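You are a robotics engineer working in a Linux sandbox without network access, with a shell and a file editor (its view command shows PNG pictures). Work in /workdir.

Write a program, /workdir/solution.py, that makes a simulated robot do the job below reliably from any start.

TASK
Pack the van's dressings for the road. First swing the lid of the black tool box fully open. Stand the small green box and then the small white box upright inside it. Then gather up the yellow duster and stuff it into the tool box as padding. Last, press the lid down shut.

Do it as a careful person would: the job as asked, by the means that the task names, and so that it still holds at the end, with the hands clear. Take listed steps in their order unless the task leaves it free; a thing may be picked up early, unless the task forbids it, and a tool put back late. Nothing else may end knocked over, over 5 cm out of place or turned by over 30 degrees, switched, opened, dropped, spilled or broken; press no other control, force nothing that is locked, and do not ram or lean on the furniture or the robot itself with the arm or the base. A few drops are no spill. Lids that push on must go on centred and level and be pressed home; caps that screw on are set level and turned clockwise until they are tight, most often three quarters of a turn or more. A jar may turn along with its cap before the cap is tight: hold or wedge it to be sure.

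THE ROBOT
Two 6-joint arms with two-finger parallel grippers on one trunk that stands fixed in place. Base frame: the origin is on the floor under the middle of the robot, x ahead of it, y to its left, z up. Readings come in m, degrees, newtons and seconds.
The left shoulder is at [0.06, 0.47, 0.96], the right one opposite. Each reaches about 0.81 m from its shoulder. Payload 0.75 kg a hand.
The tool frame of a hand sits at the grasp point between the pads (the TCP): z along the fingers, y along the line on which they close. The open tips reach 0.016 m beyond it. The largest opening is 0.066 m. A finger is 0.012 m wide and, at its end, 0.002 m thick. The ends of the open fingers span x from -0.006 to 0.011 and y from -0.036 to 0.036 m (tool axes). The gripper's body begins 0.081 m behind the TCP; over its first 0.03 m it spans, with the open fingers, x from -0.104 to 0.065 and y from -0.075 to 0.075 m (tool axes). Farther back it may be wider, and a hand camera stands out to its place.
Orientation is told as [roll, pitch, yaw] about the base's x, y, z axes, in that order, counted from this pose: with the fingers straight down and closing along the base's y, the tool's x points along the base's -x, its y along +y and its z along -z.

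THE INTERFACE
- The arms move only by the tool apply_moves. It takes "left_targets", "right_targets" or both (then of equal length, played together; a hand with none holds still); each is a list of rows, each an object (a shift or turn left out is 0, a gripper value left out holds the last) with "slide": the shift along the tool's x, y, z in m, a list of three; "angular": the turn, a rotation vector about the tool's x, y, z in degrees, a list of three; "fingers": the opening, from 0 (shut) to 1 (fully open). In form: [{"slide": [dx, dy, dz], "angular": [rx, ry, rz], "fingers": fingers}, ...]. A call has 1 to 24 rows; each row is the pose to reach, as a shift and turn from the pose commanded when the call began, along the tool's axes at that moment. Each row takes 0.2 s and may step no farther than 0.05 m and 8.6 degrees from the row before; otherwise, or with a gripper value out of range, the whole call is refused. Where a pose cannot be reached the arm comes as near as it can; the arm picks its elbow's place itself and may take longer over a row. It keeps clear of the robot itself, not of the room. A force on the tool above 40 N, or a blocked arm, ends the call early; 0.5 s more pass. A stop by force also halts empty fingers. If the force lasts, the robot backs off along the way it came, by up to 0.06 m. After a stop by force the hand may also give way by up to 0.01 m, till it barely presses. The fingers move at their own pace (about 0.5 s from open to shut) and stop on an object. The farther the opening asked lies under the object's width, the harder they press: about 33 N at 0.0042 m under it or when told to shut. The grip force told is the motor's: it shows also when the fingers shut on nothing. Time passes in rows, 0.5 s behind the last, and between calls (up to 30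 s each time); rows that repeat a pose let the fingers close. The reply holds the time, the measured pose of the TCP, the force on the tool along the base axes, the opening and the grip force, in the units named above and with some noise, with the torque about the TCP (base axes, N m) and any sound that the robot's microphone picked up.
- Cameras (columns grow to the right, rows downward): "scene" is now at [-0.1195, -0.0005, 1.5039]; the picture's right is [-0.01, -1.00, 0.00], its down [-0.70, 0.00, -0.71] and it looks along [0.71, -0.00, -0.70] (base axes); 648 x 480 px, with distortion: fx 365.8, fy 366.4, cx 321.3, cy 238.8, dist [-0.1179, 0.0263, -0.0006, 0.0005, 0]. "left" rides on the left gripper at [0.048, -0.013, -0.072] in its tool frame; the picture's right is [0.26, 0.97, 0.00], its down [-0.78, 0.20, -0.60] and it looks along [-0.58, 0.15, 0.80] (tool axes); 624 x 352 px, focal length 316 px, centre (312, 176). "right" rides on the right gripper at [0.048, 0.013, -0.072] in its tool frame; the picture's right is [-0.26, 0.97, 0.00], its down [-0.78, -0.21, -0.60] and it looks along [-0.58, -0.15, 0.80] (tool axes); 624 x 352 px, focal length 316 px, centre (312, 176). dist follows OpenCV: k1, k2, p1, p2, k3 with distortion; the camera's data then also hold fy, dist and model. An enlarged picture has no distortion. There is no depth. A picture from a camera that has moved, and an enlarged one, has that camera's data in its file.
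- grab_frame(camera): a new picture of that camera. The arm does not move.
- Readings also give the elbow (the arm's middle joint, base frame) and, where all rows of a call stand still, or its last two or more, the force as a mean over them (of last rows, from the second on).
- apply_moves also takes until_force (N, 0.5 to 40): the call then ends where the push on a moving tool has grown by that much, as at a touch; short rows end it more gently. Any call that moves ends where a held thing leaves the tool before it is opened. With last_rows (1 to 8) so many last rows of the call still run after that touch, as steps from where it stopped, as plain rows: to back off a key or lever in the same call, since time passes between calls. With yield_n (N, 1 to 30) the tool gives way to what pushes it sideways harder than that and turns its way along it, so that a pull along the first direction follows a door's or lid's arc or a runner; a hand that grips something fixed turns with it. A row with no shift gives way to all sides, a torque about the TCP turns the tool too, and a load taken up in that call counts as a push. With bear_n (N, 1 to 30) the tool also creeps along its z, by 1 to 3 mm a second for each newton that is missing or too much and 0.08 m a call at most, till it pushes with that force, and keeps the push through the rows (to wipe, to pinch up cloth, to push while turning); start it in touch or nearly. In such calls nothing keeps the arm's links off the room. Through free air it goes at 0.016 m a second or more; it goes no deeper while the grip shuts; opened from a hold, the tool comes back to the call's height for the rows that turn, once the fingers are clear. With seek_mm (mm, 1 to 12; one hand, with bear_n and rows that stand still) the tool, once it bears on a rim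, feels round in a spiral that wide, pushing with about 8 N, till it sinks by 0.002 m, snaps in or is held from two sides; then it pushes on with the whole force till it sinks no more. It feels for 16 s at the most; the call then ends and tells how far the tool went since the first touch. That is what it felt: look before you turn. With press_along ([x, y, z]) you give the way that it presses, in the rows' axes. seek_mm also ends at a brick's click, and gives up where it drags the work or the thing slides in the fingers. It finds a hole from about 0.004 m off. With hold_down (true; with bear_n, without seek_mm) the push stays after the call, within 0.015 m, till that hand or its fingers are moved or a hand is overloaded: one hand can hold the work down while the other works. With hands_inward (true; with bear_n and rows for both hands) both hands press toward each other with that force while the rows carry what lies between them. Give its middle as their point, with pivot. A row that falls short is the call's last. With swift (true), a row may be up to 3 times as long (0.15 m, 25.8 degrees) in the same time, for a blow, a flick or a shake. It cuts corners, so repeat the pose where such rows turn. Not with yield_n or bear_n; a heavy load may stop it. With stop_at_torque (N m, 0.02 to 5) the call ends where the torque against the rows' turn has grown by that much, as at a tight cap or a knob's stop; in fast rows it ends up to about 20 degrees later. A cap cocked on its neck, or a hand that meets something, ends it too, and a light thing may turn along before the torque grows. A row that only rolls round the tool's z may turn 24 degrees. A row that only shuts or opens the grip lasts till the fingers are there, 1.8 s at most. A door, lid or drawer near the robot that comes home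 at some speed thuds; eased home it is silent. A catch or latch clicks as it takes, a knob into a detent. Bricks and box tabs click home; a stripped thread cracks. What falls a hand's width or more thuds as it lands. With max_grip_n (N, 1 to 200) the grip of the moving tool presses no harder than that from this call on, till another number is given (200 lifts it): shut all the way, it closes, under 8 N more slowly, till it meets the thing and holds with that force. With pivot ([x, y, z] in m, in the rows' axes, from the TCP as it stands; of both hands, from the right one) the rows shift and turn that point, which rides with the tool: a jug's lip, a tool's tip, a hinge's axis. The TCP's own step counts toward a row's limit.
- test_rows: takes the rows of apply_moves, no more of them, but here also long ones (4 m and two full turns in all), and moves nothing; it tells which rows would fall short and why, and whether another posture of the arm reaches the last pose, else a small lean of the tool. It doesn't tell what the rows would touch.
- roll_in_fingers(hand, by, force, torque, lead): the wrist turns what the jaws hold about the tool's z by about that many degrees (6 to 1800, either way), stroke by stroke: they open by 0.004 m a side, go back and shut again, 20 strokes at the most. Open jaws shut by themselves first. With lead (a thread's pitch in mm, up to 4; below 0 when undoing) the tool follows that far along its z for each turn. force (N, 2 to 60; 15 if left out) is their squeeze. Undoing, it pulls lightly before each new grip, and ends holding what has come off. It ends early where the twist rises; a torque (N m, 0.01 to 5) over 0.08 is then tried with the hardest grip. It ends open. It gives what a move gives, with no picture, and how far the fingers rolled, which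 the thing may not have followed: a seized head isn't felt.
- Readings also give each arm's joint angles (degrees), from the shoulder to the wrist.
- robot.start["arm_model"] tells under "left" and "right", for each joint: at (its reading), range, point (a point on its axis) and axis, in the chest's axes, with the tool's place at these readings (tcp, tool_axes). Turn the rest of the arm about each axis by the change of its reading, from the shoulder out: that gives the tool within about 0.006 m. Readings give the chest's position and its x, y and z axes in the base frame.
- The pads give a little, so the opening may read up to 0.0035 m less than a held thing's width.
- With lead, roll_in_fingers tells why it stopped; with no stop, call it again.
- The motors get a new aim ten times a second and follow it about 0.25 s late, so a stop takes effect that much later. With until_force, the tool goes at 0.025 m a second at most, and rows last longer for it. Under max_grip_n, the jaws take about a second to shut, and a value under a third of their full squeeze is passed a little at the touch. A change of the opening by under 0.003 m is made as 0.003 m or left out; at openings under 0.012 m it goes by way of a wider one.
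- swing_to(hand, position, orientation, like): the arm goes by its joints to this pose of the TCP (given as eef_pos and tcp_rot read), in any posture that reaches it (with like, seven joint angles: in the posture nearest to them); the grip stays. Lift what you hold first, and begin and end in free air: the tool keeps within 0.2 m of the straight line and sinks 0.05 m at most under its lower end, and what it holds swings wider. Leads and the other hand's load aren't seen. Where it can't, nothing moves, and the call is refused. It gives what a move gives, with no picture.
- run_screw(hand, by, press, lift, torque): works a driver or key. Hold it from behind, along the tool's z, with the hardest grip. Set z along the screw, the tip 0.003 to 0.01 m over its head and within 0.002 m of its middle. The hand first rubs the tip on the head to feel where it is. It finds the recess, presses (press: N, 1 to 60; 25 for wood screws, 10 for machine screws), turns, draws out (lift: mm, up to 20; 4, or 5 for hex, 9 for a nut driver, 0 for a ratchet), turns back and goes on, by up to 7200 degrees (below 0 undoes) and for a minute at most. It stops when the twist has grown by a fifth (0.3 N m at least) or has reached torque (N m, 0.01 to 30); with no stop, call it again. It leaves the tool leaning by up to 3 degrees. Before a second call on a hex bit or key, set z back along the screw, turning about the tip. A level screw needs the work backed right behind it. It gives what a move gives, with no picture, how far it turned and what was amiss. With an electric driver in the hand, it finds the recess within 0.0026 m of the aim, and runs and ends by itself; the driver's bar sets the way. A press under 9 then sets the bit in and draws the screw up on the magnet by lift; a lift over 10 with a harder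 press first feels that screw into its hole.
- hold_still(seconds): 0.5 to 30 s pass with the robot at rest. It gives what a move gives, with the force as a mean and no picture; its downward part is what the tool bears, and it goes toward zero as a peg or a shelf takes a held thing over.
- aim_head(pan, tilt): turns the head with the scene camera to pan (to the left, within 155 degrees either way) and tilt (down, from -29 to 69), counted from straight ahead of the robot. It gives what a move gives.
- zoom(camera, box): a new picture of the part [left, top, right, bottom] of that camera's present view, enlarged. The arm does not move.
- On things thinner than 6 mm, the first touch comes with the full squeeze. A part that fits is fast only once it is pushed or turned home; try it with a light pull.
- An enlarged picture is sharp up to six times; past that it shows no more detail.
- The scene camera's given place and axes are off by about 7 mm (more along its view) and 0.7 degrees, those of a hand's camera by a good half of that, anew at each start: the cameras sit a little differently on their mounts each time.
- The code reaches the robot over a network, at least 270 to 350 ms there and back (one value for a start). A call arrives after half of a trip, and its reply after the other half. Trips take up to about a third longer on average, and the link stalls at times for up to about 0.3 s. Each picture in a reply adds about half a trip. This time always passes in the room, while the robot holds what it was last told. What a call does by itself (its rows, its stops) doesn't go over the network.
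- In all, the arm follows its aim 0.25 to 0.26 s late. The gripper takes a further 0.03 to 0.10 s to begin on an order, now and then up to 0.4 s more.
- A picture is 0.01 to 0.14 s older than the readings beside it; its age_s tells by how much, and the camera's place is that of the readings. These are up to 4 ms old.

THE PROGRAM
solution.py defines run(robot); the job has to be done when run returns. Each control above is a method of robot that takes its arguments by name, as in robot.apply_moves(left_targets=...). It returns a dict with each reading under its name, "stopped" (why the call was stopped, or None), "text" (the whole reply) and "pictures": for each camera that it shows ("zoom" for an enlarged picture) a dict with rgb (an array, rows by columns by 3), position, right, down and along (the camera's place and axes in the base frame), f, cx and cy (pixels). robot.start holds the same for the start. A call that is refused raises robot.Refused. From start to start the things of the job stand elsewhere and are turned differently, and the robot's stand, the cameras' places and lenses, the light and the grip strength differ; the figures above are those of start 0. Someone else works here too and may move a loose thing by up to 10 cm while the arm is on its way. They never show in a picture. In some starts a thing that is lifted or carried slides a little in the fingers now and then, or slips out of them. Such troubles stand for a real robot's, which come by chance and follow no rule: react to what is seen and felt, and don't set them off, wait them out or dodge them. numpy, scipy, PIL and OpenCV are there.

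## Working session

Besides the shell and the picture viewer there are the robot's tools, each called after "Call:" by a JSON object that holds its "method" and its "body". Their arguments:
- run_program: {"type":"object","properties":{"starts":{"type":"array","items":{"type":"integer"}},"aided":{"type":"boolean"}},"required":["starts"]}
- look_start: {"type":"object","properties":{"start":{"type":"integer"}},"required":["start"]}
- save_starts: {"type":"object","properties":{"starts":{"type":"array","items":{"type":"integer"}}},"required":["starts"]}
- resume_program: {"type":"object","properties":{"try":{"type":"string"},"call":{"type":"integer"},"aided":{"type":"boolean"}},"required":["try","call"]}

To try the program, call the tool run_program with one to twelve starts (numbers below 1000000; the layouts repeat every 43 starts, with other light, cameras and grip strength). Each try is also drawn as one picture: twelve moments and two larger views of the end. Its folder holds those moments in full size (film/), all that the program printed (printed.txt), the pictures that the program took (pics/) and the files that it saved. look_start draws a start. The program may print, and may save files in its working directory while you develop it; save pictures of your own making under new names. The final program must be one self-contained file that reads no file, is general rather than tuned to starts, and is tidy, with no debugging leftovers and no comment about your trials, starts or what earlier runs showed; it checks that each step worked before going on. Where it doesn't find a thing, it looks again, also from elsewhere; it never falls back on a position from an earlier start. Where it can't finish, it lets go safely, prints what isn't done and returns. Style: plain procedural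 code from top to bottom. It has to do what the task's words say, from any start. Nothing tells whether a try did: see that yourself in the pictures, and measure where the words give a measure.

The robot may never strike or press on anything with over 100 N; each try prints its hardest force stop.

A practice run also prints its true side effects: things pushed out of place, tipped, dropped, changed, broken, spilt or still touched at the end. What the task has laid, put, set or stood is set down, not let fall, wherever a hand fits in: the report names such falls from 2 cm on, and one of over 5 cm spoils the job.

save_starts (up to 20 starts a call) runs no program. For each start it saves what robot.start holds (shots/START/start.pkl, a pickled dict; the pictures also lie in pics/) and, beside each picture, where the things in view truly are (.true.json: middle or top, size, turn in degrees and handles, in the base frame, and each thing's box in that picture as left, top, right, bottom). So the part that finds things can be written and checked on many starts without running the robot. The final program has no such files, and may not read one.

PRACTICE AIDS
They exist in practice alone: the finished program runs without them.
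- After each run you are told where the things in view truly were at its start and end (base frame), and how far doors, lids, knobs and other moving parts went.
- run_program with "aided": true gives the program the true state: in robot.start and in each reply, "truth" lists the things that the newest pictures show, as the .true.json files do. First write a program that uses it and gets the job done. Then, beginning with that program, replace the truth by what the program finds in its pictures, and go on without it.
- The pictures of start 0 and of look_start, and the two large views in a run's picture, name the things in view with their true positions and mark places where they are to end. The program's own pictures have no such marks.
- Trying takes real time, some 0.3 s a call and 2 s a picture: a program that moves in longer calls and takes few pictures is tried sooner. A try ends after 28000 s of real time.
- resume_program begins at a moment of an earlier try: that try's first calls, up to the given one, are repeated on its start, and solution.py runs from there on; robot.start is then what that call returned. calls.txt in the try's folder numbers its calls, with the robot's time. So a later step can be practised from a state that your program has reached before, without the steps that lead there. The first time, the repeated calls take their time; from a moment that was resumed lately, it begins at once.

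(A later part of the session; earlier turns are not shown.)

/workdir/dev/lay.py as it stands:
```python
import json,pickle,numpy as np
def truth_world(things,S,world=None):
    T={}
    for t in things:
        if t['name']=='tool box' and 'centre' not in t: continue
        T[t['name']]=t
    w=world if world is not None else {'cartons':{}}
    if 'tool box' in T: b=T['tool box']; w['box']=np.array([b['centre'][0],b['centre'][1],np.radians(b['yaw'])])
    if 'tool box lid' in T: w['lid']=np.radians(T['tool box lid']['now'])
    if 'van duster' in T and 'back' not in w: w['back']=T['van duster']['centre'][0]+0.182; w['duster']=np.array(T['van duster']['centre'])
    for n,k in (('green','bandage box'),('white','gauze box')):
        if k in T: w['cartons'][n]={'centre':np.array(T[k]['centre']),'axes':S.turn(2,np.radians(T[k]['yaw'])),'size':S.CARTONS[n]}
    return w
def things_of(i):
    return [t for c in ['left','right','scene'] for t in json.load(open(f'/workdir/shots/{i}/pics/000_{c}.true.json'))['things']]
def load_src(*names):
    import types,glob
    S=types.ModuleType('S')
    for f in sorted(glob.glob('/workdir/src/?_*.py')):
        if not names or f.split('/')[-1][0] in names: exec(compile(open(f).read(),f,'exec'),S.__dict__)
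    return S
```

Call:
{"method": "run_program", "body": {"starts": [216,174,175,221,226,238,243,246,217,239,240,250], "aided": true}}

```text
start 216: the program ran to its end; ended at 496 s after 187 calls; force stops 0; side effects: none; picture: runs/034_start216/film.png
truly, at the start (base frame, m): tool box lid middle [0.389, -0.006, 1.12], turned to 68.0 degrees (shut 0.0, open 105.0); bandage box middle [0.512, -0.235, 0.912], turned 176.0 degrees; gauze box middle [0.382, -0.324, 0.92], turned 174.0 degrees; van duster middle [0.523, 0.35, 0.881], its own corners [[0.334, 0.446, 0.882], [0.346, 0.244, 0.881], [0.704, 0.26, 0.881], [0.693, 0.462, 0.881]], 100% lying open; tool box middle [0.491, 0.019, 0.941], turned 104.0 degrees; torch middle [0.47, 0.55, 0.902], turned -70.0 degrees; gate key middle [0.691, -0.405, 1.25], turned -90.0 degrees; loading list board middle [0.691, 0.4, 1.242], turned -90.0 degrees; kiosk key middle [0.691, -0.33, 1.25], turned -90.0 degrees; daily check board middle [0.691, 0.6, 1.242], turned -90.0 degrees
truly, at the end (base frame, m): tool box lid middle [0.493, 0.019, 1.047], turned to -0.0 degrees (shut 0.0, open 105.0); bandage box middle [0.459, 0.14, 0.916], turned 104.0 degrees; gauze box middle [0.495, 0.051, 0.924], turned -60.0 degrees; van duster middle [0.508, -0.025, 0.911], its own corners [[0.504, 0.014, 0.89], [0.466, -0.021, 0.889], [0.475, -0.097, 0.885], [0.563, 0.007, 0.885]], 26% lying open; tool box middle [0.492, 0.019, 0.941], turned 104.0 degrees; torch middle [0.47, 0.55, 0.902], turned -70.0 degrees; gate key middle [0.691, -0.405, 1.25], turned -90.0 degrees; loading list board middle [0.691, 0.4, 1.242], turned -90.0 degrees; kiosk key middle [0.691, -0.33, 1.25], turned -90.0 degrees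; daily check board middle [0.691, 0.6, 1.242], turned -90.0 degrees
truly, parts that move: tool box lid turns from 0 (shut) to 105 (open) degrees: 68 at the start, -0 to 105 on the way, -0 at the end

start 174: the program ran to its end; ended at 392 s after 155 calls; force stops 0; side effects: none; picture: runs/034_start174/film.png
truly, at the start (base frame, m): tool box lid middle [0.36, 0.029, 1.12], turned to 68.0 degrees (shut 0.0, open 105.0); bandage box middle [0.345, -0.209, 0.912], turned -14.0 degrees; gauze box middle [0.435, -0.362, 0.92], turned -110.0 degrees; van duster middle [0.473, 0.4, 0.881], its own corners [[0.284, 0.496, 0.882], [0.296, 0.294, 0.881], [0.654, 0.31, 0.881], [0.643, 0.512, 0.881]], 100% lying open; tool box middle [0.465, 0.041, 0.941], turned 96.0 degrees; torch middle [0.42, 0.6, 0.902], turned -70.0 degrees; loading list board middle [0.641, 0.45, 1.242], turned -90.0 degrees; gate key middle [0.641, -0.355, 1.25], turned -90.0 degrees; daily check board middle [0.641, 0.65, 1.242], turned -90.0 degrees; kiosk key middle [0.641, -0.28, 1.25], turned -90.0 degrees; cleaning list board middle [0.641, 0.25, 1.242], turned -90.0 degrees; ramp key middle [0.641, -0.205, 1.25], turned -90.0 degrees
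truly, at the end (base frame, m): tool box lid middle [0.466, 0.041, 1.047], turned to -0.0 degrees (shut 0.0, open 105.0); bandage box middle [0.449, 0.17, 0.916], turned 97.0 degrees; gauze box middle [0.458, 0.066, 0.924], turned 97.0 degrees; van duster middle [0.435, 0.013, 0.925], its own corners [[0.38, 0.066, 0.885], [0.395, -0.038, 0.887], [0.443, -0.005, 0.896], [0.389, -0.039, 0.886]], 16% lying open; tool box middle [0.465, 0.041, 0.941], turned 96.0 degrees; torch middle [0.42, 0.6, 0.902], turned -70.0 degrees; loading list board middle [0.641, 0.45, 1.242], turned -90.0 degrees; gate key middle [0.641, -0.355, 1.25], turned -90.0 degrees; daily check board middle [0.641, 0.65, 1.242], turned -90.0 degrees; kiosk key middle [0.641, -0.28, 1.25], turned -90.0 degrees; cleaning list board middle [0.641, 0.25, 1.242], turned -90.0 degrees; ramp key middle [0.641, -0.205, 1.25], turned -90.0 degrees
truly, parts that move: tool box lid turns from 0 (shut) to 105 (open) degrees: 68 at the start, -0 to 105 on the way, -0 at the end

start 175: the program ran to its end; ended at 370 s after 142 calls; force stops 0; side effects: none; picture: runs/034_start175/film.png
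truly, at the start (base frame, m): tool box lid middle [0.368, -0.038, 1.12], turned to 68.0 degrees (shut 0.0, open 105.0); bandage box middle [0.273, -0.255, 0.912], turned 90.0 degrees; gauze box middle [0.3, -0.401, 0.92], turned 17.0 degrees; van duster middle [0.423, 0.35, 0.881], its own corners [[0.234, 0.446, 0.882], [0.246, 0.244, 0.881], [0.604, 0.26, 0.881], [0.593, 0.462, 0.881]], 100% lying open; tool box middle [0.473, -0.038, 0.941], turned 90.0 degrees; torch middle [0.37, 0.55, 0.902], turned -70.0 degrees; gate key middle [0.591, -0.405, 1.25], turned -90.0 degrees; loading list board middle [0.591, 0.4, 1.242], turned -90.0 degrees; daily check board middle [0.591, 0.6, 1.242], turned -90.0 degrees; kiosk key middle [0.591, -0.33, 1.25], turned -90.0 degrees; ramp key middle [0.591, -0.255, 1.25], turned -90.0 degrees; cleaning list board middle [0.591, 0.2, 1.242], turned -90.0 degrees
truly, at the end (base frame, m): tool box lid middle [0.475, -0.038, 1.047], turned to -0.0 degrees (shut 0.0, open 105.0); bandage box middle [0.466, -0.148, 0.916], turned 94.0 degrees; gauze box middle [0.465, 0.029, 0.924], turned 105.0 degrees; van duster middle [0.476, -0.048, 0.907], its own corners [[0.45, -0.009, 0.907], [0.464, -0.023, 0.885], [0.442, -0.116, 0.913], [0.509, 0.007, 0.885]], 21% lying open; tool box middle [0.474, -0.038, 0.941], turned 90.0 degrees; torch middle [0.37, 0.55, 0.902], turned -70.0 degrees; gate key middle [0.591, -0.405, 1.25], turned -90.0 degrees; loading list board middle [0.591, 0.4, 1.242], turned -90.0 degrees; daily check board middle [0.591, 0.6, 1.242], turned -90.0 degrees; kiosk key middle [0.591, -0.33, 1.25], turned -90.0 degrees; ramp key middle [0.591, -0.255, 1.25], turned -90.0 degrees; cleaning list board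 middle [0.591, 0.2, 1.242], turned -90.0 degrees
truly, parts that move: tool box lid turns from 0 (shut) to 105 (open) degrees: 68 at the start, -0 to 105 on the way, -0 at the end

start 221: the program ran to its end; ended at 193 s after 79 calls; force stops 0; side effects: none; picture: runs/034_start221/film.png
truly, at the start (base frame, m): tool box lid middle [0.397, -0.065, 1.12], turned to 68.0 degrees (shut 0.0, open 105.0); bandage box middle [0.348, -0.142, 0.912], turned 53.0 degrees; tool box top [0.391, 0.04, 0.884], turned -177.0 degrees; gauze box middle [0.405, -0.308, 0.92], turned 141.0 degrees; van duster middle [0.423, 0.45, 0.881], its own corners [[0.234, 0.546, 0.882], [0.246, 0.344, 0.881], [0.604, 0.36, 0.881], [0.593, 0.562, 0.881]], 100% lying open; tool box middle [0.391, 0.04, 0.941], turned -177.0 degrees; loading list board middle [0.591, 0.5, 1.242], turned -90.0 degrees; torch middle [0.37, 0.65, 0.902], turned -70.0 degrees; gate key middle [0.591, -0.305, 1.25], turned -90.0 degrees; cleaning list board middle [0.591, 0.3, 1.242], turned -90.0 degrees; daily check board middle [0.591, 0.7, 1.242], turned -90.0 degrees; kiosk key middle [0.591, -0.23, 1.25], turned -90.0 degrees; ramp key middle [0.591, -0.155, 1.25], turned -90.0 degrees
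truly, at the end (base frame, m): tool box lid middle [0.4, -0.134, 1.097], turned to 105.0 degrees (shut 0.0, open 105.0); bandage box middle [0.421, -0.173, 0.912], turned 55.0 degrees; tool box top [0.391, 0.04, 0.884], turned -177.0 degrees; gauze box middle [0.405, -0.308, 0.92], turned 141.0 degrees; van duster middle [0.423, 0.45, 0.881], its own corners [[0.234, 0.546, 0.882], [0.246, 0.344, 0.881], [0.604, 0.36, 0.881], [0.593, 0.562, 0.881]], 100% lying open; tool box middle [0.391, 0.04, 0.942], turned -177.0 degrees; loading list board middle [0.591, 0.5, 1.242], turned -90.0 degrees; torch middle [0.37, 0.65, 0.902], turned -70.0 degrees; gate key middle [0.591, -0.305, 1.25], turned -90.0 degrees; cleaning list board middle [0.591, 0.3, 1.242], turned -90.0 degrees; daily check board middle [0.591, 0.7, 1.242], turned -90.0 degrees; kiosk key middle [0.591, -0.23, 1.25], turned -90.0 degrees; ramp key middle [0.591, -0.155, 1.25], turned -91.0 degrees
truly, parts that move: tool box lid turns from 0 (shut) to 105 (open) degrees: 68 at the start, 68 to 105 on the way, 105 at the end
Stopped: the green box is not seen, or lies too flat to be gripped. Not done: stand the green box in, stand the white box in, stuff the duster in, press the lid shut, take the hands away.

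start 226: the program ran to its end; ended at 369 s after 139 calls; force stops 0; side effects: none; picture: runs/034_start226/film.png
truly, at the start (base frame, m): tool box lid middle [0.492, 0.059, 1.12], turned to 68.0 degrees (shut 0.0, open 105.0); bandage box middle [0.352, -0.186, 0.912], turned 8.0 degrees; tool box top [0.387, 0.065, 0.884], turned -93.0 degrees; gauze box middle [0.261, -0.35, 0.92], turned -15.0 degrees; van duster middle [0.373, 0.4, 0.881], its own corners [[0.184, 0.496, 0.882], [0.196, 0.294, 0.881], [0.554, 0.31, 0.881], [0.543, 0.512, 0.881]], 100% lying open; tool box middle [0.387, 0.065, 0.941], turned -93.0 degrees; loading list board middle [0.541, 0.45, 1.242], turned -90.0 degrees; gate key middle [0.541, -0.355, 1.25], turned -90.0 degrees; torch middle [0.32, 0.6, 0.902], turned -70.0 degrees; daily check board middle [0.541, 0.65, 1.242], turned -90.0 degrees; kiosk key middle [0.541, -0.28, 1.25], turned -90.0 degrees; cleaning list board middle [0.541, 0.25, 1.242], turned -90.0 degrees; ramp key middle [0.541, -0.205, 1.25], turned -90.0 degrees
truly, at the end (base frame, m): tool box lid middle [0.397, 0.066, 1.047], turned to -0.0 degrees (shut 0.0, open 105.0); bandage box middle [0.426, -0.043, 0.916], turned -15.0 degrees; tool box top [0.398, 0.066, 0.884], turned -90.0 degrees; gauze box middle [0.397, 0.053, 0.924], turned 92.0 degrees; van duster middle [0.38, 0.149, 0.902], its own corners [[0.437, 0.216, 0.888], [0.308, 0.129, 0.886], [0.393, 0.126, 0.885], [0.449, 0.167, 0.886]], 23% lying open; tool box middle [0.398, 0.066, 0.941], turned -90.0 degrees; loading list board middle [0.541, 0.45, 1.242], turned -90.0 degrees; gate key middle [0.541, -0.355, 1.25], turned -90.0 degrees; torch middle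 [0.32, 0.6, 0.902], turned -70.0 degrees; kiosk key middle [0.541, -0.28, 1.25], turned -90.0 degrees; daily check board middle [0.541, 0.65, 1.242], turned -90.0 degrees; cleaning list board middle [0.565, 0.25, 1.242], turned -90.0 degrees; ramp key middle [0.541, -0.205, 1.25], turned -90.0 degrees
truly, parts that move: tool box lid turns from 0 (shut) to 105 (open) degrees: 68 at the start, -0 to 104 on the way, -0 at the end

start 238: the program ran to its end; ended at 439 s after 182 calls; force stops 0; side effects: none; picture: runs/034_start238/film.png
truly, at the start (base frame, m): tool box lid middle [0.583, 0.121, 1.12], turned to 68.0 degrees (shut 0.0, open 105.0); bandage box middle [0.478, -0.139, 0.912], turned 14.0 degrees; tool box top [0.478, 0.12, 0.884], turned -90.0 degrees; gauze box middle [0.503, -0.294, 0.92], turned -45.0 degrees; van duster middle [0.523, 0.45, 0.881], its own corners [[0.334, 0.546, 0.882], [0.346, 0.344, 0.881], [0.704, 0.36, 0.881], [0.693, 0.562, 0.881]], 100% lying open; tool box middle [0.478, 0.12, 0.941], turned -90.0 degrees; torch middle [0.47, 0.65, 0.902], turned -70.0 degrees; loading list board middle [0.691, 0.5, 1.242], turned -90.0 degrees; gate key middle [0.691, -0.305, 1.25], turned -90.0 degrees; cleaning list board middle [0.691, 0.3, 1.242], turned -90.0 degrees
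truly, at the end (base frame, m): tool box lid middle [0.469, 0.131, 1.047], turned to -0.0 degrees (shut 0.0, open 105.0); gauze box middle [0.484, 0.155, 0.924], turned 166.0 degrees; van duster middle [0.452, 0.053, 0.903], its own corners [[0.438, 0.119, 0.889], [0.475, 0.136, 0.885], [0.458, 0.086, 0.885], [0.426, -0.033, 0.888]], 21% lying open; tool box middle [0.47, 0.131, 0.941], turned -91.0 degrees; torch middle [0.47, 0.65, 0.902], turned -70.0 degrees; loading list board middle [0.691, 0.5, 1.242], turned -90.0 degrees; gate key middle [0.691, -0.305, 1.25], turned -90.0 degrees
truly, parts that move: tool box lid turns from 0 (shut) to 105 (open) degrees: 68 at the start, -0 to 105 on the way, -0 at the end

start 243: the program ran to its end; ended at 365 s after 152 calls; force stops 0; side effects: none; picture: runs/034_start243/film.png
truly, at the start (base frame, m): tool box lid middle [0.455, 0.11, 1.12], turned to 68.0 degrees (shut 0.0, open 105.0); bandage box middle [0.402, -0.142, 0.912], turned -166.0 degrees; tool box top [0.35, 0.11, 0.884], turned -90.0 degrees; gauze box middle [0.367, -0.267, 0.92], turned -97.0 degrees; van duster middle [0.423, 0.45, 0.881], its own corners [[0.234, 0.546, 0.882], [0.246, 0.344, 0.881], [0.604, 0.36, 0.881], [0.593, 0.562, 0.881]], 100% lying open; tool box middle [0.35, 0.11, 0.941], turned -90.0 degrees; loading list board middle [0.591, 0.5, 1.242], turned -90.0 degrees; torch middle [0.37, 0.65, 0.902], turned -70.0 degrees; gate key middle [0.591, -0.305, 1.25], turned -90.0 degrees; cleaning list board middle [0.591, 0.3, 1.242], turned -90.0 degrees; daily check board middle [0.591, 0.7, 1.242], turned -90.0 degrees; kiosk key middle [0.591, -0.23, 1.25], turned -90.0 degrees; ramp key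 middle [0.591, -0.155, 1.25], turned -90.0 degrees
truly, at the end (base frame, m): tool box lid middle [0.348, 0.111, 1.047], turned to -0.0 degrees (shut 0.0, open 105.0); bandage box middle [0.351, -0.002, 0.916], turned -89.0 degrees; gauze box middle [0.36, 0.107, 0.924], turned -180.0 degrees; van duster middle [0.337, 0.2, 0.899], its own corners [[0.354, 0.189, 0.886], [0.313, 0.246, 0.886], [0.341, 0.188, 0.885], [0.362, 0.183, 0.887]], 25% lying open; tool box middle [0.349, 0.111, 0.941], turned -90.0 degrees; loading list board middle [0.591, 0.5, 1.242], turned -90.0 degrees; torch middle [0.37, 0.65, 0.902], turned -70.0 degrees; gate key middle [0.591, -0.305, 1.25], turned -90.0 degrees; cleaning list board middle [0.591, 0.3, 1.242], turned -90.0 degrees; daily check board middle [0.591, 0.7, 1.242], turned -90.0 degrees; kiosk key middle [0.591, -0.23, 1.25], turned -90.0 degrees; ramp key middle [0.591, -0.155, 1.25], turned -90.0 degrees
truly, parts that move: tool box lid turns from 0 (shut) to 105 (open) degrees: 68 at the start, -0 to 105 on the way, -0 at the end

start 246: the program ran to its end; ended at 426 s after 160 calls; force stops 0; side effects: none; picture: runs/034_start246/film.png
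truly, at the start (base frame, m): tool box lid middle [0.313, -0.092, 1.12], turned to 68.0 degrees (shut 0.0, open 105.0); bandage box middle [0.382, -0.386, 0.912], turned -172.0 degrees; gauze box middle [0.379, -0.454, 0.92], turned -15.0 degrees; van duster middle [0.423, 0.35, 0.881], its own corners [[0.234, 0.446, 0.882], [0.246, 0.244, 0.881], [0.604, 0.26, 0.881], [0.593, 0.462, 0.881]], 100% lying open; tool box middle [0.397, -0.028, 0.941], turned 127.0 degrees; torch middle [0.37, 0.55, 0.902], turned -70.0 degrees; gate key middle [0.591, -0.405, 1.25], turned -90.0 degrees; loading list board middle [0.591, 0.4, 1.242], turned -90.0 degrees; kiosk key middle [0.591, -0.33, 1.25], turned -90.0 degrees; daily check board middle [0.591, 0.6, 1.242], turned -90.0 degrees; ramp key middle [0.591, -0.255, 1.25], turned -90.0 degrees; cleaning list board middle [0.591, 0.2, 1.242], turned -90.0 degrees
truly, at the end (base frame, m): tool box lid middle [0.398, -0.027, 1.047], turned to -0.0 degrees (shut 0.0, open 105.0); bandage box middle [0.363, 0.051, 0.916], turned 26.0 degrees; gauze box middle [0.391, -0.026, 0.924], turned 129.0 degrees; van duster middle [0.456, -0.089, 0.904], its own corners [[0.432, -0.015, 0.909], [0.416, -0.049, 0.89], [0.438, -0.136, 0.886], [0.448, -0.027, 0.886]], 22% lying open; tool box middle [0.398, -0.028, 0.941], turned 127.0 degrees; torch middle [0.37, 0.55, 0.902], turned -70.0 degrees; gate key middle [0.591, -0.405, 1.25], turned -90.0 degrees; loading list board middle [0.591, 0.4, 1.242], turned -90.0 degrees; kiosk key middle [0.591, -0.33, 1.25], turned -90.0 degrees; daily check board middle [0.591, 0.6, 1.242], turned -90.0 degrees; ramp key middle [0.591, -0.255, 1.25], turned -90.0 degrees; cleaning list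 board middle [0.591, 0.2, 1.242], turned -90.0 degrees
truly, parts that move: tool box lid turns from 0 (shut) to 105 (open) degrees: 68 at the start, -0 to 105 on the way, -0 at the end

start 217: the program ran to its end; ended at 370 s after 146 calls; force stops 0; side effects: none; picture: runs/034_start217/film.png
truly, at the start (base frame, m): tool box lid middle [0.36, 0.029, 1.12], turned to 68.0 degrees (shut 0.0, open 105.0); bandage box middle [0.345, -0.209, 0.912], turned -14.0 degrees; gauze box middle [0.435, -0.362, 0.92], turned -110.0 degrees; van duster middle [0.473, 0.4, 0.881], its own corners [[0.284, 0.496, 0.882], [0.296, 0.294, 0.881], [0.654, 0.31, 0.881], [0.643, 0.512, 0.881]], 100% lying open; tool box middle [0.465, 0.041, 0.941], turned 96.0 degrees; torch middle [0.42, 0.6, 0.902], turned -70.0 degrees; loading list board middle [0.641, 0.45, 1.242], turned -90.0 degrees; gate key middle [0.641, -0.355, 1.25], turned -90.0 degrees; daily check board middle [0.641, 0.65, 1.242], turned -90.0 degrees; kiosk key middle [0.641, -0.28, 1.25], turned -90.0 degrees; cleaning list board middle [0.641, 0.25, 1.242], turned -90.0 degrees; ramp key middle [0.641, -0.205, 1.25], turned -90.0 degrees
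truly, at the end (base frame, m): tool box lid middle [0.467, 0.041, 1.047], turned to -0.0 degrees (shut 0.0, open 105.0); gauze box middle [0.477, 0.002, 0.924], turned -98.0 degrees; van duster middle [0.458, 0.104, 0.932], its own corners [[0.475, 0.14, 0.949], [0.444, 0.115, 0.952], [0.441, 0.035, 0.885], [0.488, 0.175, 0.885]], 21% lying open; tool box middle [0.466, 0.041, 0.941], turned 96.0 degrees; torch middle [0.42, 0.6, 0.902], turned -70.0 degrees; loading list board middle [0.641, 0.45, 1.242], turned -90.0 degrees; gate key middle [0.641, -0.355, 1.25], turned -90.0 degrees; daily check board middle [0.641, 0.65, 1.242], turned -90.0 degrees; kiosk key middle [0.641, -0.28, 1.25], turned -90.0 degrees; cleaning list board middle [0.641, 0.25, 1.242], turned -90.0 degrees; ramp key middle [0.641, -0.205, 1.25], turned -90.0 degrees
truly, parts that move: tool box lid turns from 0 (shut) to 105 (open) degrees: 68 at the start, -0 to 105 on the way, -0 at the end

start 239: the program ran to its end; ended at 288 s after 112 calls; force stops 0; side effects: none; picture: runs/034_start239/film.png
truly, at the start (base frame, m): tool box lid middle [0.315, 0.089, 1.12], turned to 68.0 degrees (shut 0.0, open 105.0); bandage box middle [0.38, -0.198, 0.912], turned 7.0 degrees; gauze box middle [0.382, -0.296, 0.92], turned -108.0 degrees; van duster middle [0.423, 0.4, 0.881], its own corners [[0.234, 0.496, 0.882], [0.246, 0.294, 0.881], [0.604, 0.31, 0.881], [0.593, 0.512, 0.881]], 100% lying open; tool box middle [0.417, 0.065, 0.941], turned 77.0 degrees; torch middle [0.37, 0.6, 0.902], turned -70.0 degrees; loading list board middle [0.591, 0.45, 1.242], turned -90.0 degrees; gate key middle [0.591, -0.355, 1.25], turned -90.0 degrees; daily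 check board middle [0.591, 0.65, 1.242], turned -90.0 degrees; kiosk key middle [0.591, -0.28, 1.25], turned -90.0 degrees; cleaning list board middle [0.591, 0.25, 1.242], turned -90.0 degrees; ramp key middle [0.591, -0.205, 1.25], turned -90.0 degrees
truly, at the end (base frame, m): tool box lid middle [0.418, 0.065, 1.047], turned to -0.0 degrees (shut 0.0, open 105.0); bandage box middle [0.435, 0.0, 0.916], turned 28.0 degrees; tool box top [0.417, 0.065, 0.884], turned 77.0 degrees; gauze box middle [0.36, -0.026, 0.924], turned 108.0 degrees; van duster middle [0.43, 0.079, 0.909], its own corners [[0.445, 0.146, 0.91], [0.439, 0.079, 0.892], [0.436, 0.096, 0.891], [0.403, 0.047, 0.885]], 22% lying open; tool box middle [0.417, 0.065, 0.941], turned 77.0 degrees; torch middle [0.37, 0.6, 0.902], turned -70.0 degrees; loading list board middle [0.591, 0.45, 1.242], turned -90.0 degrees; gate key middle [0.591, -0.355, 1.25], turned -90.0 degrees; daily check board middle [0.591, 0.65, 1.242], turned -90.0 degrees; kiosk key middle [0.591, -0.28, 1.25], turned -90.0 degrees; cleaning list board middle [0.591, 0.25, 1.242], turned -90.0 degrees; ramp key middle [0.591, -0.205, 1.25], turned -90.0 degrees
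truly, parts that move: tool box lid turns from 0 (shut) to 105 (open) degrees: 68 at the start, -0 to 105 on the way, -0 at the end

start 240: the program ran to its end; ended at 433 s after 168 calls; force stops 0; side effects: none; picture: runs/034_start240/film.png
truly, at the start (base frame, m): tool box lid middle [0.345, -0.038, 1.12], turned to 67.1 degrees (shut 0.0, open 105.0); bandage box middle [0.275, -0.355, 0.912], turned -162.0 degrees; gauze box middle [0.438, -0.296, 0.92], turned -27.0 degrees; van duster middle [0.423, 0.4, 0.881], its own corners [[0.234, 0.496, 0.882], [0.246, 0.294, 0.881], [0.604, 0.31, 0.881], [0.593, 0.512, 0.881]], 100% lying open; tool box middle [0.4, 0.049, 0.941], turned 148.0 degrees; torch middle [0.37, 0.6, 0.902], turned -70.0 degrees; loading list board middle [0.591, 0.45, 1.242], turned -90.0 degrees; gate key middle [0.591, -0.355, 1.25], turned -90.0 degrees; kiosk key middle [0.591, -0.28, 1.25], turned -90.0 degrees; daily check board middle [0.591, 0.65, 1.242], turned -90.0 degrees; cleaning list board middle [0.591, 0.25, 1.242], turned -90.0 degrees; ramp key middle [0.591, -0.205, 1.25], turned -90.0 degrees
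truly, at the end (base frame, m): tool box lid middle [0.401, 0.051, 1.047], turned to -0.0 degrees (shut 0.0, open 105.0); bandage box middle [0.319, 0.127, 0.916], turned 105.0 degrees; gauze box middle [0.389, 0.039, 0.924], turned -75.0 degrees; van duster middle [0.472, 0.014, 0.906], its own corners [[0.418, 0.018, 0.885], [0.467, 0.02, 0.885], [0.521, -0.024, 0.885], [0.458, 0.057, 0.89]], 21% lying open; tool box middle [0.4, 0.05, 0.941], turned 148.0 degrees; torch middle [0.37, 0.6, 0.902], turned -70.0 degrees; loading list board middle [0.591, 0.45, 1.242], turned -90.0 degrees; gate key middle [0.591, -0.355, 1.25], turned -90.0 degrees; kiosk key middle [0.591, -0.28, 1.25], turned -90.0 degrees; daily check board middle [0.591, 0.65, 1.242], turned -90.0 degrees; cleaning list board middle [0.591, 0.25, 1.242], turned -90.0 degrees; ramp key middle [0.591, -0.205, 1.25], turned -90.0 degrees
truly, parts that move: tool box lid turns from 0 (shut) to 105 (open) degrees: 67.1 at the start, -0 to 105 on the way, -0 at the end

start 250: the program ran to its end; ended at 413 s after 164 calls; force stops 0; side effects: none; picture: runs/034_start250/film.png
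truly, at the start (base frame, m): tool box lid middle [0.492, -0.079, 1.12], turned to 68.0 degrees (shut 0.0, open 105.0); bandage box middle [0.394, -0.209, 0.912], turned 61.0 degrees; tool box top [0.507, 0.025, 0.884], turned 172.0 degrees; gauze box middle [0.48, -0.24, 0.92], turned 35.0 degrees; van duster middle [0.523, 0.4, 0.881], its own corners [[0.334, 0.496, 0.882], [0.346, 0.294, 0.881], [0.704, 0.31, 0.881], [0.693, 0.512, 0.881]], 100% lying open; tool box middle [0.507, 0.025, 0.941], turned 172.0 degrees; torch middle [0.47, 0.6, 0.902], turned -70.0 degrees; loading list board middle [0.691, 0.45, 1.242], turned -90.0 degrees; gate key middle [0.691, -0.355, 1.25], turned -90.0 degrees; daily check board middle [0.691, 0.65, 1.242], turned -90.0 degrees; kiosk key middle [0.691, -0.28, 1.25], turned -90.0 degrees
truly, at the end (base frame, m): tool box lid middle [0.507, 0.027, 1.047], turned to -0.0 degrees (shut 0.0, open 105.0); bandage box middle [0.404, 0.061, 0.916], turned -95.0 degrees; tool box top [0.507, 0.026, 0.884], turned 172.0 degrees; gauze box middle [0.475, 0.016, 0.924], turned -37.0 degrees; van duster middle [0.606, 0.015, 0.902], its own corners [[0.594, 0.023, 0.886], [0.57, -0.033, 0.885], [0.603, -0.041, 0.886], [0.609, 0.105, 0.886]], 25% lying open; tool box middle [0.507, 0.026, 0.941], turned 172.0 degrees; torch middle [0.47, 0.6, 0.902], turned -70.0 degrees; loading list board middle [0.691, 0.45, 1.242], turned -90.0 degrees; gate key middle [0.691, -0.355, 1.25], turned -90.0 degrees; kiosk key middle [0.691, -0.28, 1.25], turned -90.0 degrees; daily check board middle [0.691, 0.65, 1.242], turned -90.0 degrees
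truly, parts that move: tool box lid turns from 0 (shut) to 105 (open) degrees: 68 at the start, -0 to 105 on the way, -0 at the end
```

```bash
cd /workdir && ls && ls runs | tail -20 && wc -l src/*.py && cd dev && python3 showlog.py ../runs/034_start221 | tail -80
```

```text
dev
pics
runs
shots
solution.py
solution_v1.py
src
src_old1
src_old2
src_old3
src_old4
src_old5
src_old6
src_old7
start0
032_start179
032_start180
032_start181
032_start182
032_start183
033_start174
033_start175
033_start177
034_start174
034_start175
034_start216
034_start217
034_start221
034_start226
034_start238
034_start239
034_start240
034_start243
034_start246
034_start250
   54 src/a_head.py
  236 src/b_geom.py
   68 src/c_path.py
  151 src/d_move.py
  349 src/e_plan.py
  425 src/f_see.py
  424 src/g_steps.py
 1707 total
   # print green 0.5 0.0
   # fit green up [ 0.135 -0.454  0.867] 33 0.24 0.12
   # print green 0.5 0.0
   # measure_carton green -> False
   # plan_look right room 0.041 pick None cpu 0.0
52 ap r 125.1 [504 -475 1003] e [-2 0 -6] F [17 4 1] g65.9/0
53 ap r 126.2 [504 -475 1003] e [-2 0 -5] F [16 6 0] g65.9/0
54 ap r 127.4 [506 -473 1006] e [0 1 -3] F [3 0 -7] g65.9/0
55 grab_frame right
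   # fit green up [ 0.494 -0.491  0.911] 19 0.42 0.12
   # print green 0.5 0.0
   # fit green up [ 0.495 -0.476  0.911] -2 0.46 0.12
   # print green 0.5 0.0
   # measure_carton green -> False
   # plan_look left room 0.048 pick None cpu 0.0
56 ap r 133.9 [300 -470 1156] e [1 0 -1] F [2 2 -7] g65.9/0
57 ap l 136.8 [475 314 1001] e [-1 -1 -1] F [-16 9 -4] g65.9/0
58 grab_frame left
   # fit green up [0.528 0.314 0.913] 95 0.23 0.12
   # print green 0.5 0.0
   # fit green up [0.505 0.247 0.913] 117 0.27 0.12
   # print green 0.5 0.0
   # measure_carton green -> False
   # plan_look left room 0.052 pick None cpu 0.0
59 ap l 142.4 [504 435 1004] e [-1 1 -5] F [16 -7 0] g65.9/0
60 ap l 143.6 [506 434 1008] e [0 0 -1] F [-1 0 -9] g65.9/0
61 grab_frame left
   # fit green up [0.388 0.426 0.913] 45 0.25 0.12
   # print green 0.5 0.0
   # fit green up [0.403 0.433 0.91 ] 15 0.24 0.12
   # print green 0.5 0.0
   # measure_carton green -> False
   # plan_look left room 0.089 pick None cpu 0.0
62 ap l 150.8 [450 552 981] e .. F [0 -1 5] g65.9/0
63 ap l 155.9 [494 634 1008] e [-1 0 -1] F [-12 -9 -2] g65.9/0
64 grab_frame left
   # fit green up [0.396 0.488 0.909] 45 0.29 0.12
   # print green 0.5 0.0
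   # fit green up [0.397 0.493 0.915] 46 0.31 0.12
   # print green 0.5 0.0
   # measure_carton green -> False
   # plan_look right room 0.079 pick None cpu 0.0
65 ap l 162.9 [310 469 1148] e [10 0 -9] F [1 2 -8] g65.9/0
66 ap l 164.2 [300 470 1156] e [0 0 -2] F [2 1 -7] g65.9/0
67 ap r 166.8 [367 -484 1008] e [0 1 -1] F [-16 -3 -3] g65.9/0
68 grab_frame right
   # fit green up [ 0.356 -0.489  0.906] 13 0.42 0.12
   # print green 0.5 0.0
   # fit green up [ 0.372 -0.485  0.912] 13 0.44 0.12
   # print green 0.5 0.0
   # measure_carton green -> False
   # plan_look left room 0.092 pick None cpu 0.0
69 ap r 171.1 [299 -470 1154] e [0 0 -3] F [12 1 10] g65.9/0
70 ap l 174.6 [331 317 1010] e [-1 0 -2] F [3 0 6] g65.9/0
71 grab_frame left
   # fit green up [0.208 0.258 0.915] 144 0.30 0.12
   # print green 0.5 0.0
   # fit green up [0.227 0.281 0.913] 137 0.31 0.12
   # print green 0.5 0.0
   # measure_carton green -> False
   # plan_look left room 0.111 pick None cpu 0.0
72 ap l 178.4 [347 431 1007] e [-2 0 -2] F [1 -2 5] g65.9/0
73 grab_frame left
   # fit green up [0.192 0.432 0.908] 165 0.26 0.12
   # print green 0.5 0.0
   # fit green up [0.218 0.443 0.915] 69 0.29 0.12
   # print green 0.5 0.0
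   # measure_carton green -> False
   # plan_look left room 0.116 pick None cpu 0.0
74 ap l 185.5 [325 611 1009] e [0 1 -3] F [2 1 -6] g65.9/0
75 ap l 186.5 [325 611 1009] e [0 1 -3] F [3 2 -6] g65.9/0
76 ap l 187.8 [325 611 1010] e [0 1 -2] F [2 2 -8] g65.9/0
77 grab_frame left
   # fit green up [0.363 0.611 0.912] 98 0.22 0.12
   # print green 0.5 0.0
   # fit green up [0.388 0.609 0.913] 104 0.32 0.12
   # print green 0.5 0.0
   # measure_carton green -> False
78 ap l 191.7 [299 470 1155] e [-1 0 -2] F [0 1 -8] g65.9/0
79 ap r 193.0 [299 -470 1154] e [0 -1 -3] F [12 1 9] g65.9/0
```

```bash
cd /workdir && cat src/a_head.py src/b_geom.py src/c_path.py
```

```text
"""Pack the van's dressings: open the tool box, stand two cartons in it, add the duster, shut it.

Lengths are in metres and angles in radians. A pose is a pair (position, axes) in the base frame.
The tool box's own frame has x along its length and y towards its hinge. A point of the lid is
given as (along the hinge, out from the hinge, up from the lid's rim).
"""
import functools
import itertools

import cv2
import numpy as np
from scipy import ndimage
from scipy.spatial.transform import Rotation

rad = np.radians
UP = np.array([0.0, 0.0, 1.0])
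UPRIGHT = np.eye(3)
FINGERS_DOWN = np.diag([-1.0, 1.0, -1.0])

TABLE_Z = 0.88
TABLE_DEPTH = 0.365
BOX_HALF = np.array([0.197, 0.1])
BOX_HEIGHT = 0.123
BOX_FLOOR = 0.004
HINGE = np.array([0.0, 0.106, 0.124])
LID_REACH = 0.207
LID_DEPTH = 0.05
LID_OPEN = rad(105)
LID_POISED = rad(67)
LID_HELD = rad(72)
LID_FALLS = rad(52)
CARTONS = {"green": np.array([0.066, 0.04, 0.065]), "white": np.array([0.066, 0.04, 0.08])}

SHOULDER = {"left": np.array([0.06, 0.47, 0.96]), "right": np.array([0.06, -0.47, 0.96])}
OTHER = {"left": "right", "right": "left"}
UPPER_ARM = np.array([0.06, 0.0, 0.3])
FOREARM = 0.3
HAND = 0.2
TIP = 0.016
WIDEST = 0.066
DECK_Z = 0.833
DECK_MIDDLE = np.array([-0.0315, 0.0, DECK_Z - 0.001])
DECK_HALF = np.array([0.2095, 0.602, 0.001])
MOUNT_ERROR = np.array([0.007, 0.007, 0.007, 0.012, 0.012, 0.012])
HOME = rad([0, -19.3, 91, 0, 109, 0])
EYE = np.array([0.048, 0.0, -0.072])
SIGHT = np.array([-0.5, 0.0, 0.866])
LOOK = (0.02, 0, -0.065)
JOINT_LOW = rad([-110, -60, 24, -150, 14, -166])
JOINT_HIGH = rad([110, 62, 152, 150, 118, 166])


class Failed(Exception):
    """A step that cannot be finished."""


# ---------------------------------------------------------------- geometry

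def turn(axis, angle):
    """Rotation matrices about x (0), y (1) or z (2), for one angle or an array of them."""
    angle = np.asarray(angle, float)
    i, j = (axis + 1) % 3, (axis + 2) % 3
    m = np.zeros(angle.shape + (3, 3))
    m[..., axis, axis] = 1
    m[..., i, i] = m[..., j, j] = np.cos(angle)
    m[..., j, i] = np.sin(angle)
    m[..., i, j] = -np.sin(angle)
    return m


def apply(axes, vectors):
    return (axes @ np.asarray(vectors, float)[..., None])[..., 0]


def alike(a, b, distance, angle):
    return np.linalg.norm(a[0] - b[0]) < distance and Rotation.from_matrix(a[1].T @ b[1]).magnitude() < angle


def grid(*values):
    """All combinations of the values, one flat array for each argument."""
    return [v.ravel() for v in np.meshgrid(*values, indexing="ij")]


def tool_axes(heading, tilt, roll=0.0):
    """Fingers tilted from straight down towards a heading, then rolled about their own line."""
    return turn(2, heading) @ turn(1, -np.asarray(tilt)) @ FINGERS_DOWN @ turn(2, roll)


def ground(x):
    """The height of what a thing at this x stands on: the robot's deck or the table."""
    return np.where(x < DECK_MIDDLE[0] + DECK_HALF[0], DECK_Z, TABLE_Z)


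def box_pose(box):
    return np.array([box[0], box[1], TABLE_Z]), turn(2, box[2])


def box_point(box, points):
    origin, axes = box_pose(box)
    return origin + apply(axes, points)


def in_box_frame(box, points):
    origin, axes = box_pose(box)
    return (points - origin) @ axes


def in_box(box, points, margin=0.0):
    return np.all(np.abs(in_box_frame(box, points)[..., :2]) < BOX_HALF + margin, -1)


def lid_pose(box, angle):
    """The hinge's middle and the lid's axes; the second axis runs from the hinge to the front."""
    return box_point(box, HINGE), turn(2, box[2]) @ turn(0, -np.asarray(angle)) @ turn(2, np.pi)


def lid_point(box, angle, points):
    origin, axes = lid_pose(box, angle)
    return origin + apply(axes, points)


# ---------------------------------------------------------------- the arms

def link_poses(side, q):
    """Poses of upper arm, forearm, lower forearm, wrist and tool for rows of joint angles."""
    upper = turn(2, q[..., 0]) @ turn(1, q[..., 1])
    fore = upper @ turn(1, q[..., 2] - np.pi / 2)
    lower = fore @ turn(0, q[..., 3])
    wrist = lower @ turn(1, q[..., 4])
    tool = wrist @ turn(0, q[..., 5]) @ turn(1, np.pi / 2)
    elbow = SHOULDER[side] + upper @ UPPER_ARM
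    centre = elbow + FOREARM * fore[..., 0]
    shoulder = np.broadcast_to(SHOULDER[side], elbow.shape)
    return [(shoulder, upper), (elbow, fore), (centre, lower), (centre, wrist),
            (centre + HAND * tool[..., 2], tool)]


def tool_pose(side, q):
    return link_poses(side, np.asarray(q))[-1]


def joints_for(side, position, axes):
    """Elbow-up joint angles for tool poses; out of reach, the elbow comes out beyond its limit."""
    arm = position - HAND * axes[..., 2] - SHOULDER[side]
    out, up = np.hypot(arm[..., 0], arm[..., 1]), arm[..., 2]
    length = np.linalg.norm(UPPER_ARM)
    span = np.minimum(np.hypot(out, up), length + FOREARM)
    rise = np.arctan2(up, out) + np.arccos(
        np.clip((length ** 2 + span ** 2 - FOREARM ** 2) / (2 * length * span), -1, 1))
    slope = np.arctan2(up - length * np.sin(rise), out - length * np.cos(rise))
    waist = np.arctan2(arm[..., 1], arm[..., 0])
    shoulder = np.arctan2(UPPER_ARM[2], UPPER_ARM[0]) - rise
    m = np.swapaxes(turn(2, waist) @ turn(1, -slope), -1, -2) @ axes @ turn(1, -np.pi / 2)
    return np.stack([waist, shoulder, np.pi / 2 - shoulder - slope,
                     np.arctan2(m[..., 1, 0], -m[..., 2, 0]), np.arccos(np.clip(m[..., 0, 0], -1, 1)),
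                     np.arctan2(m[..., 0, 1], m[..., 0, 2])], -1)


def within_limits(q):
    bracket_on_forearm = (np.abs(q[..., 5]) > rad(105)) & (q[..., 4] > rad(100))
    return np.all((q > JOINT_LOW) & (q < JOINT_HIGH), -1) & ~bracket_on_forearm


def finger_balls(opening):
    """Balls (x, y, z, radius) in the tool frame that cover both fingers."""
    slices = [(0.002, 0.001, 0.012, 0.004), (0.005, 0.003, 0.002, 0.005), (0.008, 0.006, -0.011, 0.007),
              (0.011, 0.011, -0.026, 0.009), (0.015, 0.019, -0.046, 0.012), (0.012, 0.02, -0.067, 0.012)]
    return np.array([(0.001 + a * x, b * (opening / 2 + y), z, r)
                     for x, y, z, r in slices for a in (-1, 1) for b in (-1, 1)])


LINK_BALLS = [
    np.array([(0, 0, z, 0.026) for z in (0.14, 0.18, 0.22)]
             + [(x, y, 0.29, 0.034) for x in (0.0, 0.045) for y in (-0.022, 0.022)]),
    np.array([(x, y, 0, 0.029) for x in (0.02, 0.055) for y in (-0.022, 0.022)]
             + [(x, 0, 0, 0.024) for x in (0.09, 0.115, 0.14, 0.165, 0.19)]),
    np.array([(x, y, 0, 0.026) for x in (-0.078, -0.052, -0.026, 0.0) for y in (-0.016, 0.016)]),
    np.array([(x, y, 0, 0.024) for x in (0.025, 0.05) for y in (-0.014, 0.014)]),
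    np.array([(x * (0.021 - 0.18 * abs(y)), y, -0.092, 0.013)
              for x in (-1, 1) for y in (-0.064, -0.043, -0.021, 0.0, 0.021, 0.043, 0.064)]
             + [(0.054, -0.014, -0.08, 0.014), (0.054, 0.014, -0.08, 0.014), (-0.012, 0, -0.12, 0.028),
                (-0.058, 0, -0.132, 0.016), (-0.092, 0, -0.122, 0.03)])]


def arm_balls(side, q, opening, load=None):
    """Centres and radii of the balls that cover the arm, then the fingers, then any load."""
    poses = link_poses(side, q)
    parts = list(zip(poses, LINK_BALLS))
    if opening is not None:
        parts.append((poses[-1], finger_balls(opening)))
    if load is not None:
        parts.append(((poses[-1][0], np.eye(3)) if load["hangs"] else poses[-1], load["balls"]))
    centres = [p[..., None, :] + balls[:, :3] @ np.swapaxes(axes, -1, -2) for (p, axes), balls in parts]
    return np.concatenate(centres, -2), np.concatenate([balls[:, 3] for _, balls in parts])


# ---------------------------------------------------------------- obstacles

def block(pose, low, high):
    """A cuboid as (centre, axes, half size), from two opposite corners in a frame."""
    low, high = np.array(low, float), np.array(high, float)
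    return pose[0] + pose[1] @ (low + high) / 2, pose[1], np.abs(high - low) / 2


def room_blocks(world):
    """The table, the pegboard with its hooks and what hangs on them, and the robot's own trunk."""
    base = (np.zeros(3), np.eye(3))
    back = world["back"]
    return [block(base, (back - TABLE_DEPTH, -2, 0), (2, 2, TABLE_Z)),
            block(base, (back - 0.014, -2, TABLE_Z + 0.21), (2, 2, 3)),
            block(base, (back - 0.08, -2, TABLE_Z + 0.4), (2, -0.1, 3)),
            block(base, (back - 0.08, -2, TABLE_Z + 0.46), (2, 2, 3)),
            block(base, (back + 0.01, -2, 0), (2, 2, 3)),
            block(base, (-1, -0.15, 0), (-0.03, 0.15, 3))]


def tub_blocks(box):
    pose = box_pose(box)
    x, y = BOX_HALF
    return ([block(pose, (s * (x - 0.008), -y, 0), (s * x, y, BOX_HEIGHT)) for s in (-1, 1)]
            + [block(pose, (-x, s * (y - 0.008), 0), (x, s * (y + 0.003), BOX_HEIGHT)) for s in (-1, 1)])


def lid_blocks(box, angle, hollow=False):
    """The lid's shell (or just its top and front), its carrying handle and its two latch plates."""
    pose = lid_pose(box, angle)
    x = BOX_HALF[0]
    shell = [(0.003, LID_DEPTH - 0.005), (LID_REACH - 0.006, 0)] if hollow else [(0.003, 0)]
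    return ([block(pose, (-x, y, z), (x, LID_REACH, LID_DEPTH)) for y, z in shell]
            + [block(pose, (-0.07, 0.095, LID_DEPTH), (0.07, 0.117, LID_DEPTH + 0.033))]
            + [block(pose, (s * 0.09, LID_REACH, -0.013), (s * 0.135, LID_REACH + 0.005, 0.025)) for s in (-1, 1)])


def arm_blocks(side, q):
    return [block(pose, (balls[:, :3] - balls[:, 3:]).min(0), (balls[:, :3] + balls[:, 3:]).max(0))
            for pose, balls in zip(link_poses(side, q), LINK_BALLS)]


def carton_block(carton):
    return carton["centre"], carton["axes"], carton["size"] / 2


def upright(carton):
    return carton["axes"][2, 2] > 0.9


def carton_balls(size):
    """Balls that fill a carton, about its middle."""
    return np.array([(*(np.array(corner) * (size / 2 - 0.009)), 0.011)
                     for corner in itertools.product((-1, 0, 1), (-1, 1), (-1, 0, 1))])


def carton_points(carton):
    return carton["centre"] + carton_balls(carton["size"])[:, :3] @ carton["axes"].T


def obstacles(world, without=()):
    blocks = room_blocks(world)
    if "tub" not in without:
        blocks += tub_blocks(world["box"])
    if "lid" not in without:
        blocks += lid_blocks(world["box"], world["lid"])
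    return blocks + [carton_block(c) for name, c in world["cartons"].items() if name not in without]


def distance_to(blocks, centres, radii):
    """The least gap between any ball and any block, for each row of balls."""
    centres = centres.astype(np.float32)
    gaps = np.full(centres.shape[:-1], 9, np.float32)
    for middle, axes, half in blocks:
        d = np.abs((centres - np.float32(middle)) @ np.float32(axes)) - np.float32(half)
        deepest = np.maximum(np.maximum(d[..., 0], d[..., 1]), d[..., 2])
        np.maximum(d, 0, out=d)
        np.minimum(gaps, np.sqrt(np.einsum("...i,...i", d, d)) + np.minimum(deepest, 0), out=gaps)
    return (gaps - radii).min(-1)


def clearance(side, q, blocks, opening, load=None):
    """Free room round the arm for rows of joint angles; -1 where the joints are out of range."""
    q = np.atleast_2d(q)
    room = np.full(len(q), -1.0)
    good = np.flatnonzero(within_limits(q))
    for i in range(0, len(good), 500):
        rows = good[i:i + 500]
        centres, radii = arm_balls(side, q[rows], opening, load)
        hand = slice(len(LINK_BALLS[0]) + len(LINK_BALLS[1]), None)
        own_base = np.linalg.norm(centres[:, hand] - SHOULDER[side], axis=-1) - radii[hand] - 0.1
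        room[rows] = np.min([distance_to(blocks, centres, radii), own_base.min(-1),
                             (centres[..., 2] - radii).min(-1) - DECK_Z], 0)
    return room


# ---------------------------------------------------------------- paths

LEVER = np.array([0.5, 0.5, 0.35, 0.15, 0.2, 0.15])


def stride(a, b):
    """About how far the hand travels between two sets of joint angles."""
    return np.linalg.norm((a - b) * LEVER, axis=-1)


def between(a, b, step):
    return np.linspace(a, b, int(np.ceil(stride(a, b) / step)) + 1)[1:]


def grow_trees(start, goal, free, rng, tries):
    """Join two postures by growing a random tree from each; None if they do not meet."""
    trees = [[[start]], [[goal]]]
    for i in range(tries):
        target = start + rng.uniform() * (goal - start) + rng.normal(size=6) * rad([18, 22, 22, 35, 28, 35])
        target = np.clip(target, JOINT_LOW + 0.02, JOINT_HIGH - 0.02)
        ends = {}
        for k in (i % 2, 1 - i % 2):
            branch = trees[k][np.argmin(stride(np.array([b[-1] for b in trees[k]]), target))]
            steps = between(branch[-1], target, 0.012)
            passed = int(np.cumprod(free(steps)).sum())
            if passed == 0:
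                break
            trees[k] += [branch + [steps[n]] for n in range(passed - 1, -1, -6)]
            ends[k] = branch + [steps[passed - 1]]
            target = steps[passed - 1]
            if len(ends) == 2 and passed == len(steps):
                return ends[0] + ends[1][-2::-1]
    return None


def shorten(path, free, rng):
    for _ in range(40):
        dense = np.vstack([path[:1]] + [between(a, b, 0.02) for a, b in zip(path, path[1:])])
        i, j = np.sort(rng.choice(len(dense), 2, replace=False))
        if free(between(dense[i], dense[j], 0.012)).all():
            path = list(dense[:i + 1]) + list(dense[j:])
    return path


def plan_path(start, goal, room, rng):
    """Postures from start to goal with as wide a berth as can be found, or None."""
    at_start, at_goal = room(np.array([start, goal])) - 0.003
    for margin, tries in ((0.04, 200), (0.028, 300), (0.019, 500), (0.012, 1000), (0.005, 1500), (-0.002, 1500)):
        def free(q):
            need = np.minimum(at_start + 0.15 * stride(q, start), at_goal + 0.15 * stride(q, goal))
            return room(q) >= np.minimum(need, margin)

        if stride(start, goal) < 0.005 or free(between(start, goal, 0.012)).all():
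            return [start, goal]
        path = grow_trees(start, goal, free, rng, tries)
        if path is not None:
            return shorten(path, free, rng)
    return None


def straight(side, a, b, step=0.008):
    """Postures that carry the tool along a straight line from pose a to pose b."""
    spin = Rotation.from_matrix(a[1].T @ b[1]).as_rotvec()
    count = int(np.ceil(max(np.linalg.norm(b[0] - a[0]) / step, np.linalg.norm(spin) / rad(3), 1)))
    t = np.linspace(0, 1, count + 1)[:, None]
    return joints_for(side, a[0] + t * (b[0] - a[0]), a[1] @ Rotation.from_rotvec(t * spin).as_matrix())
```

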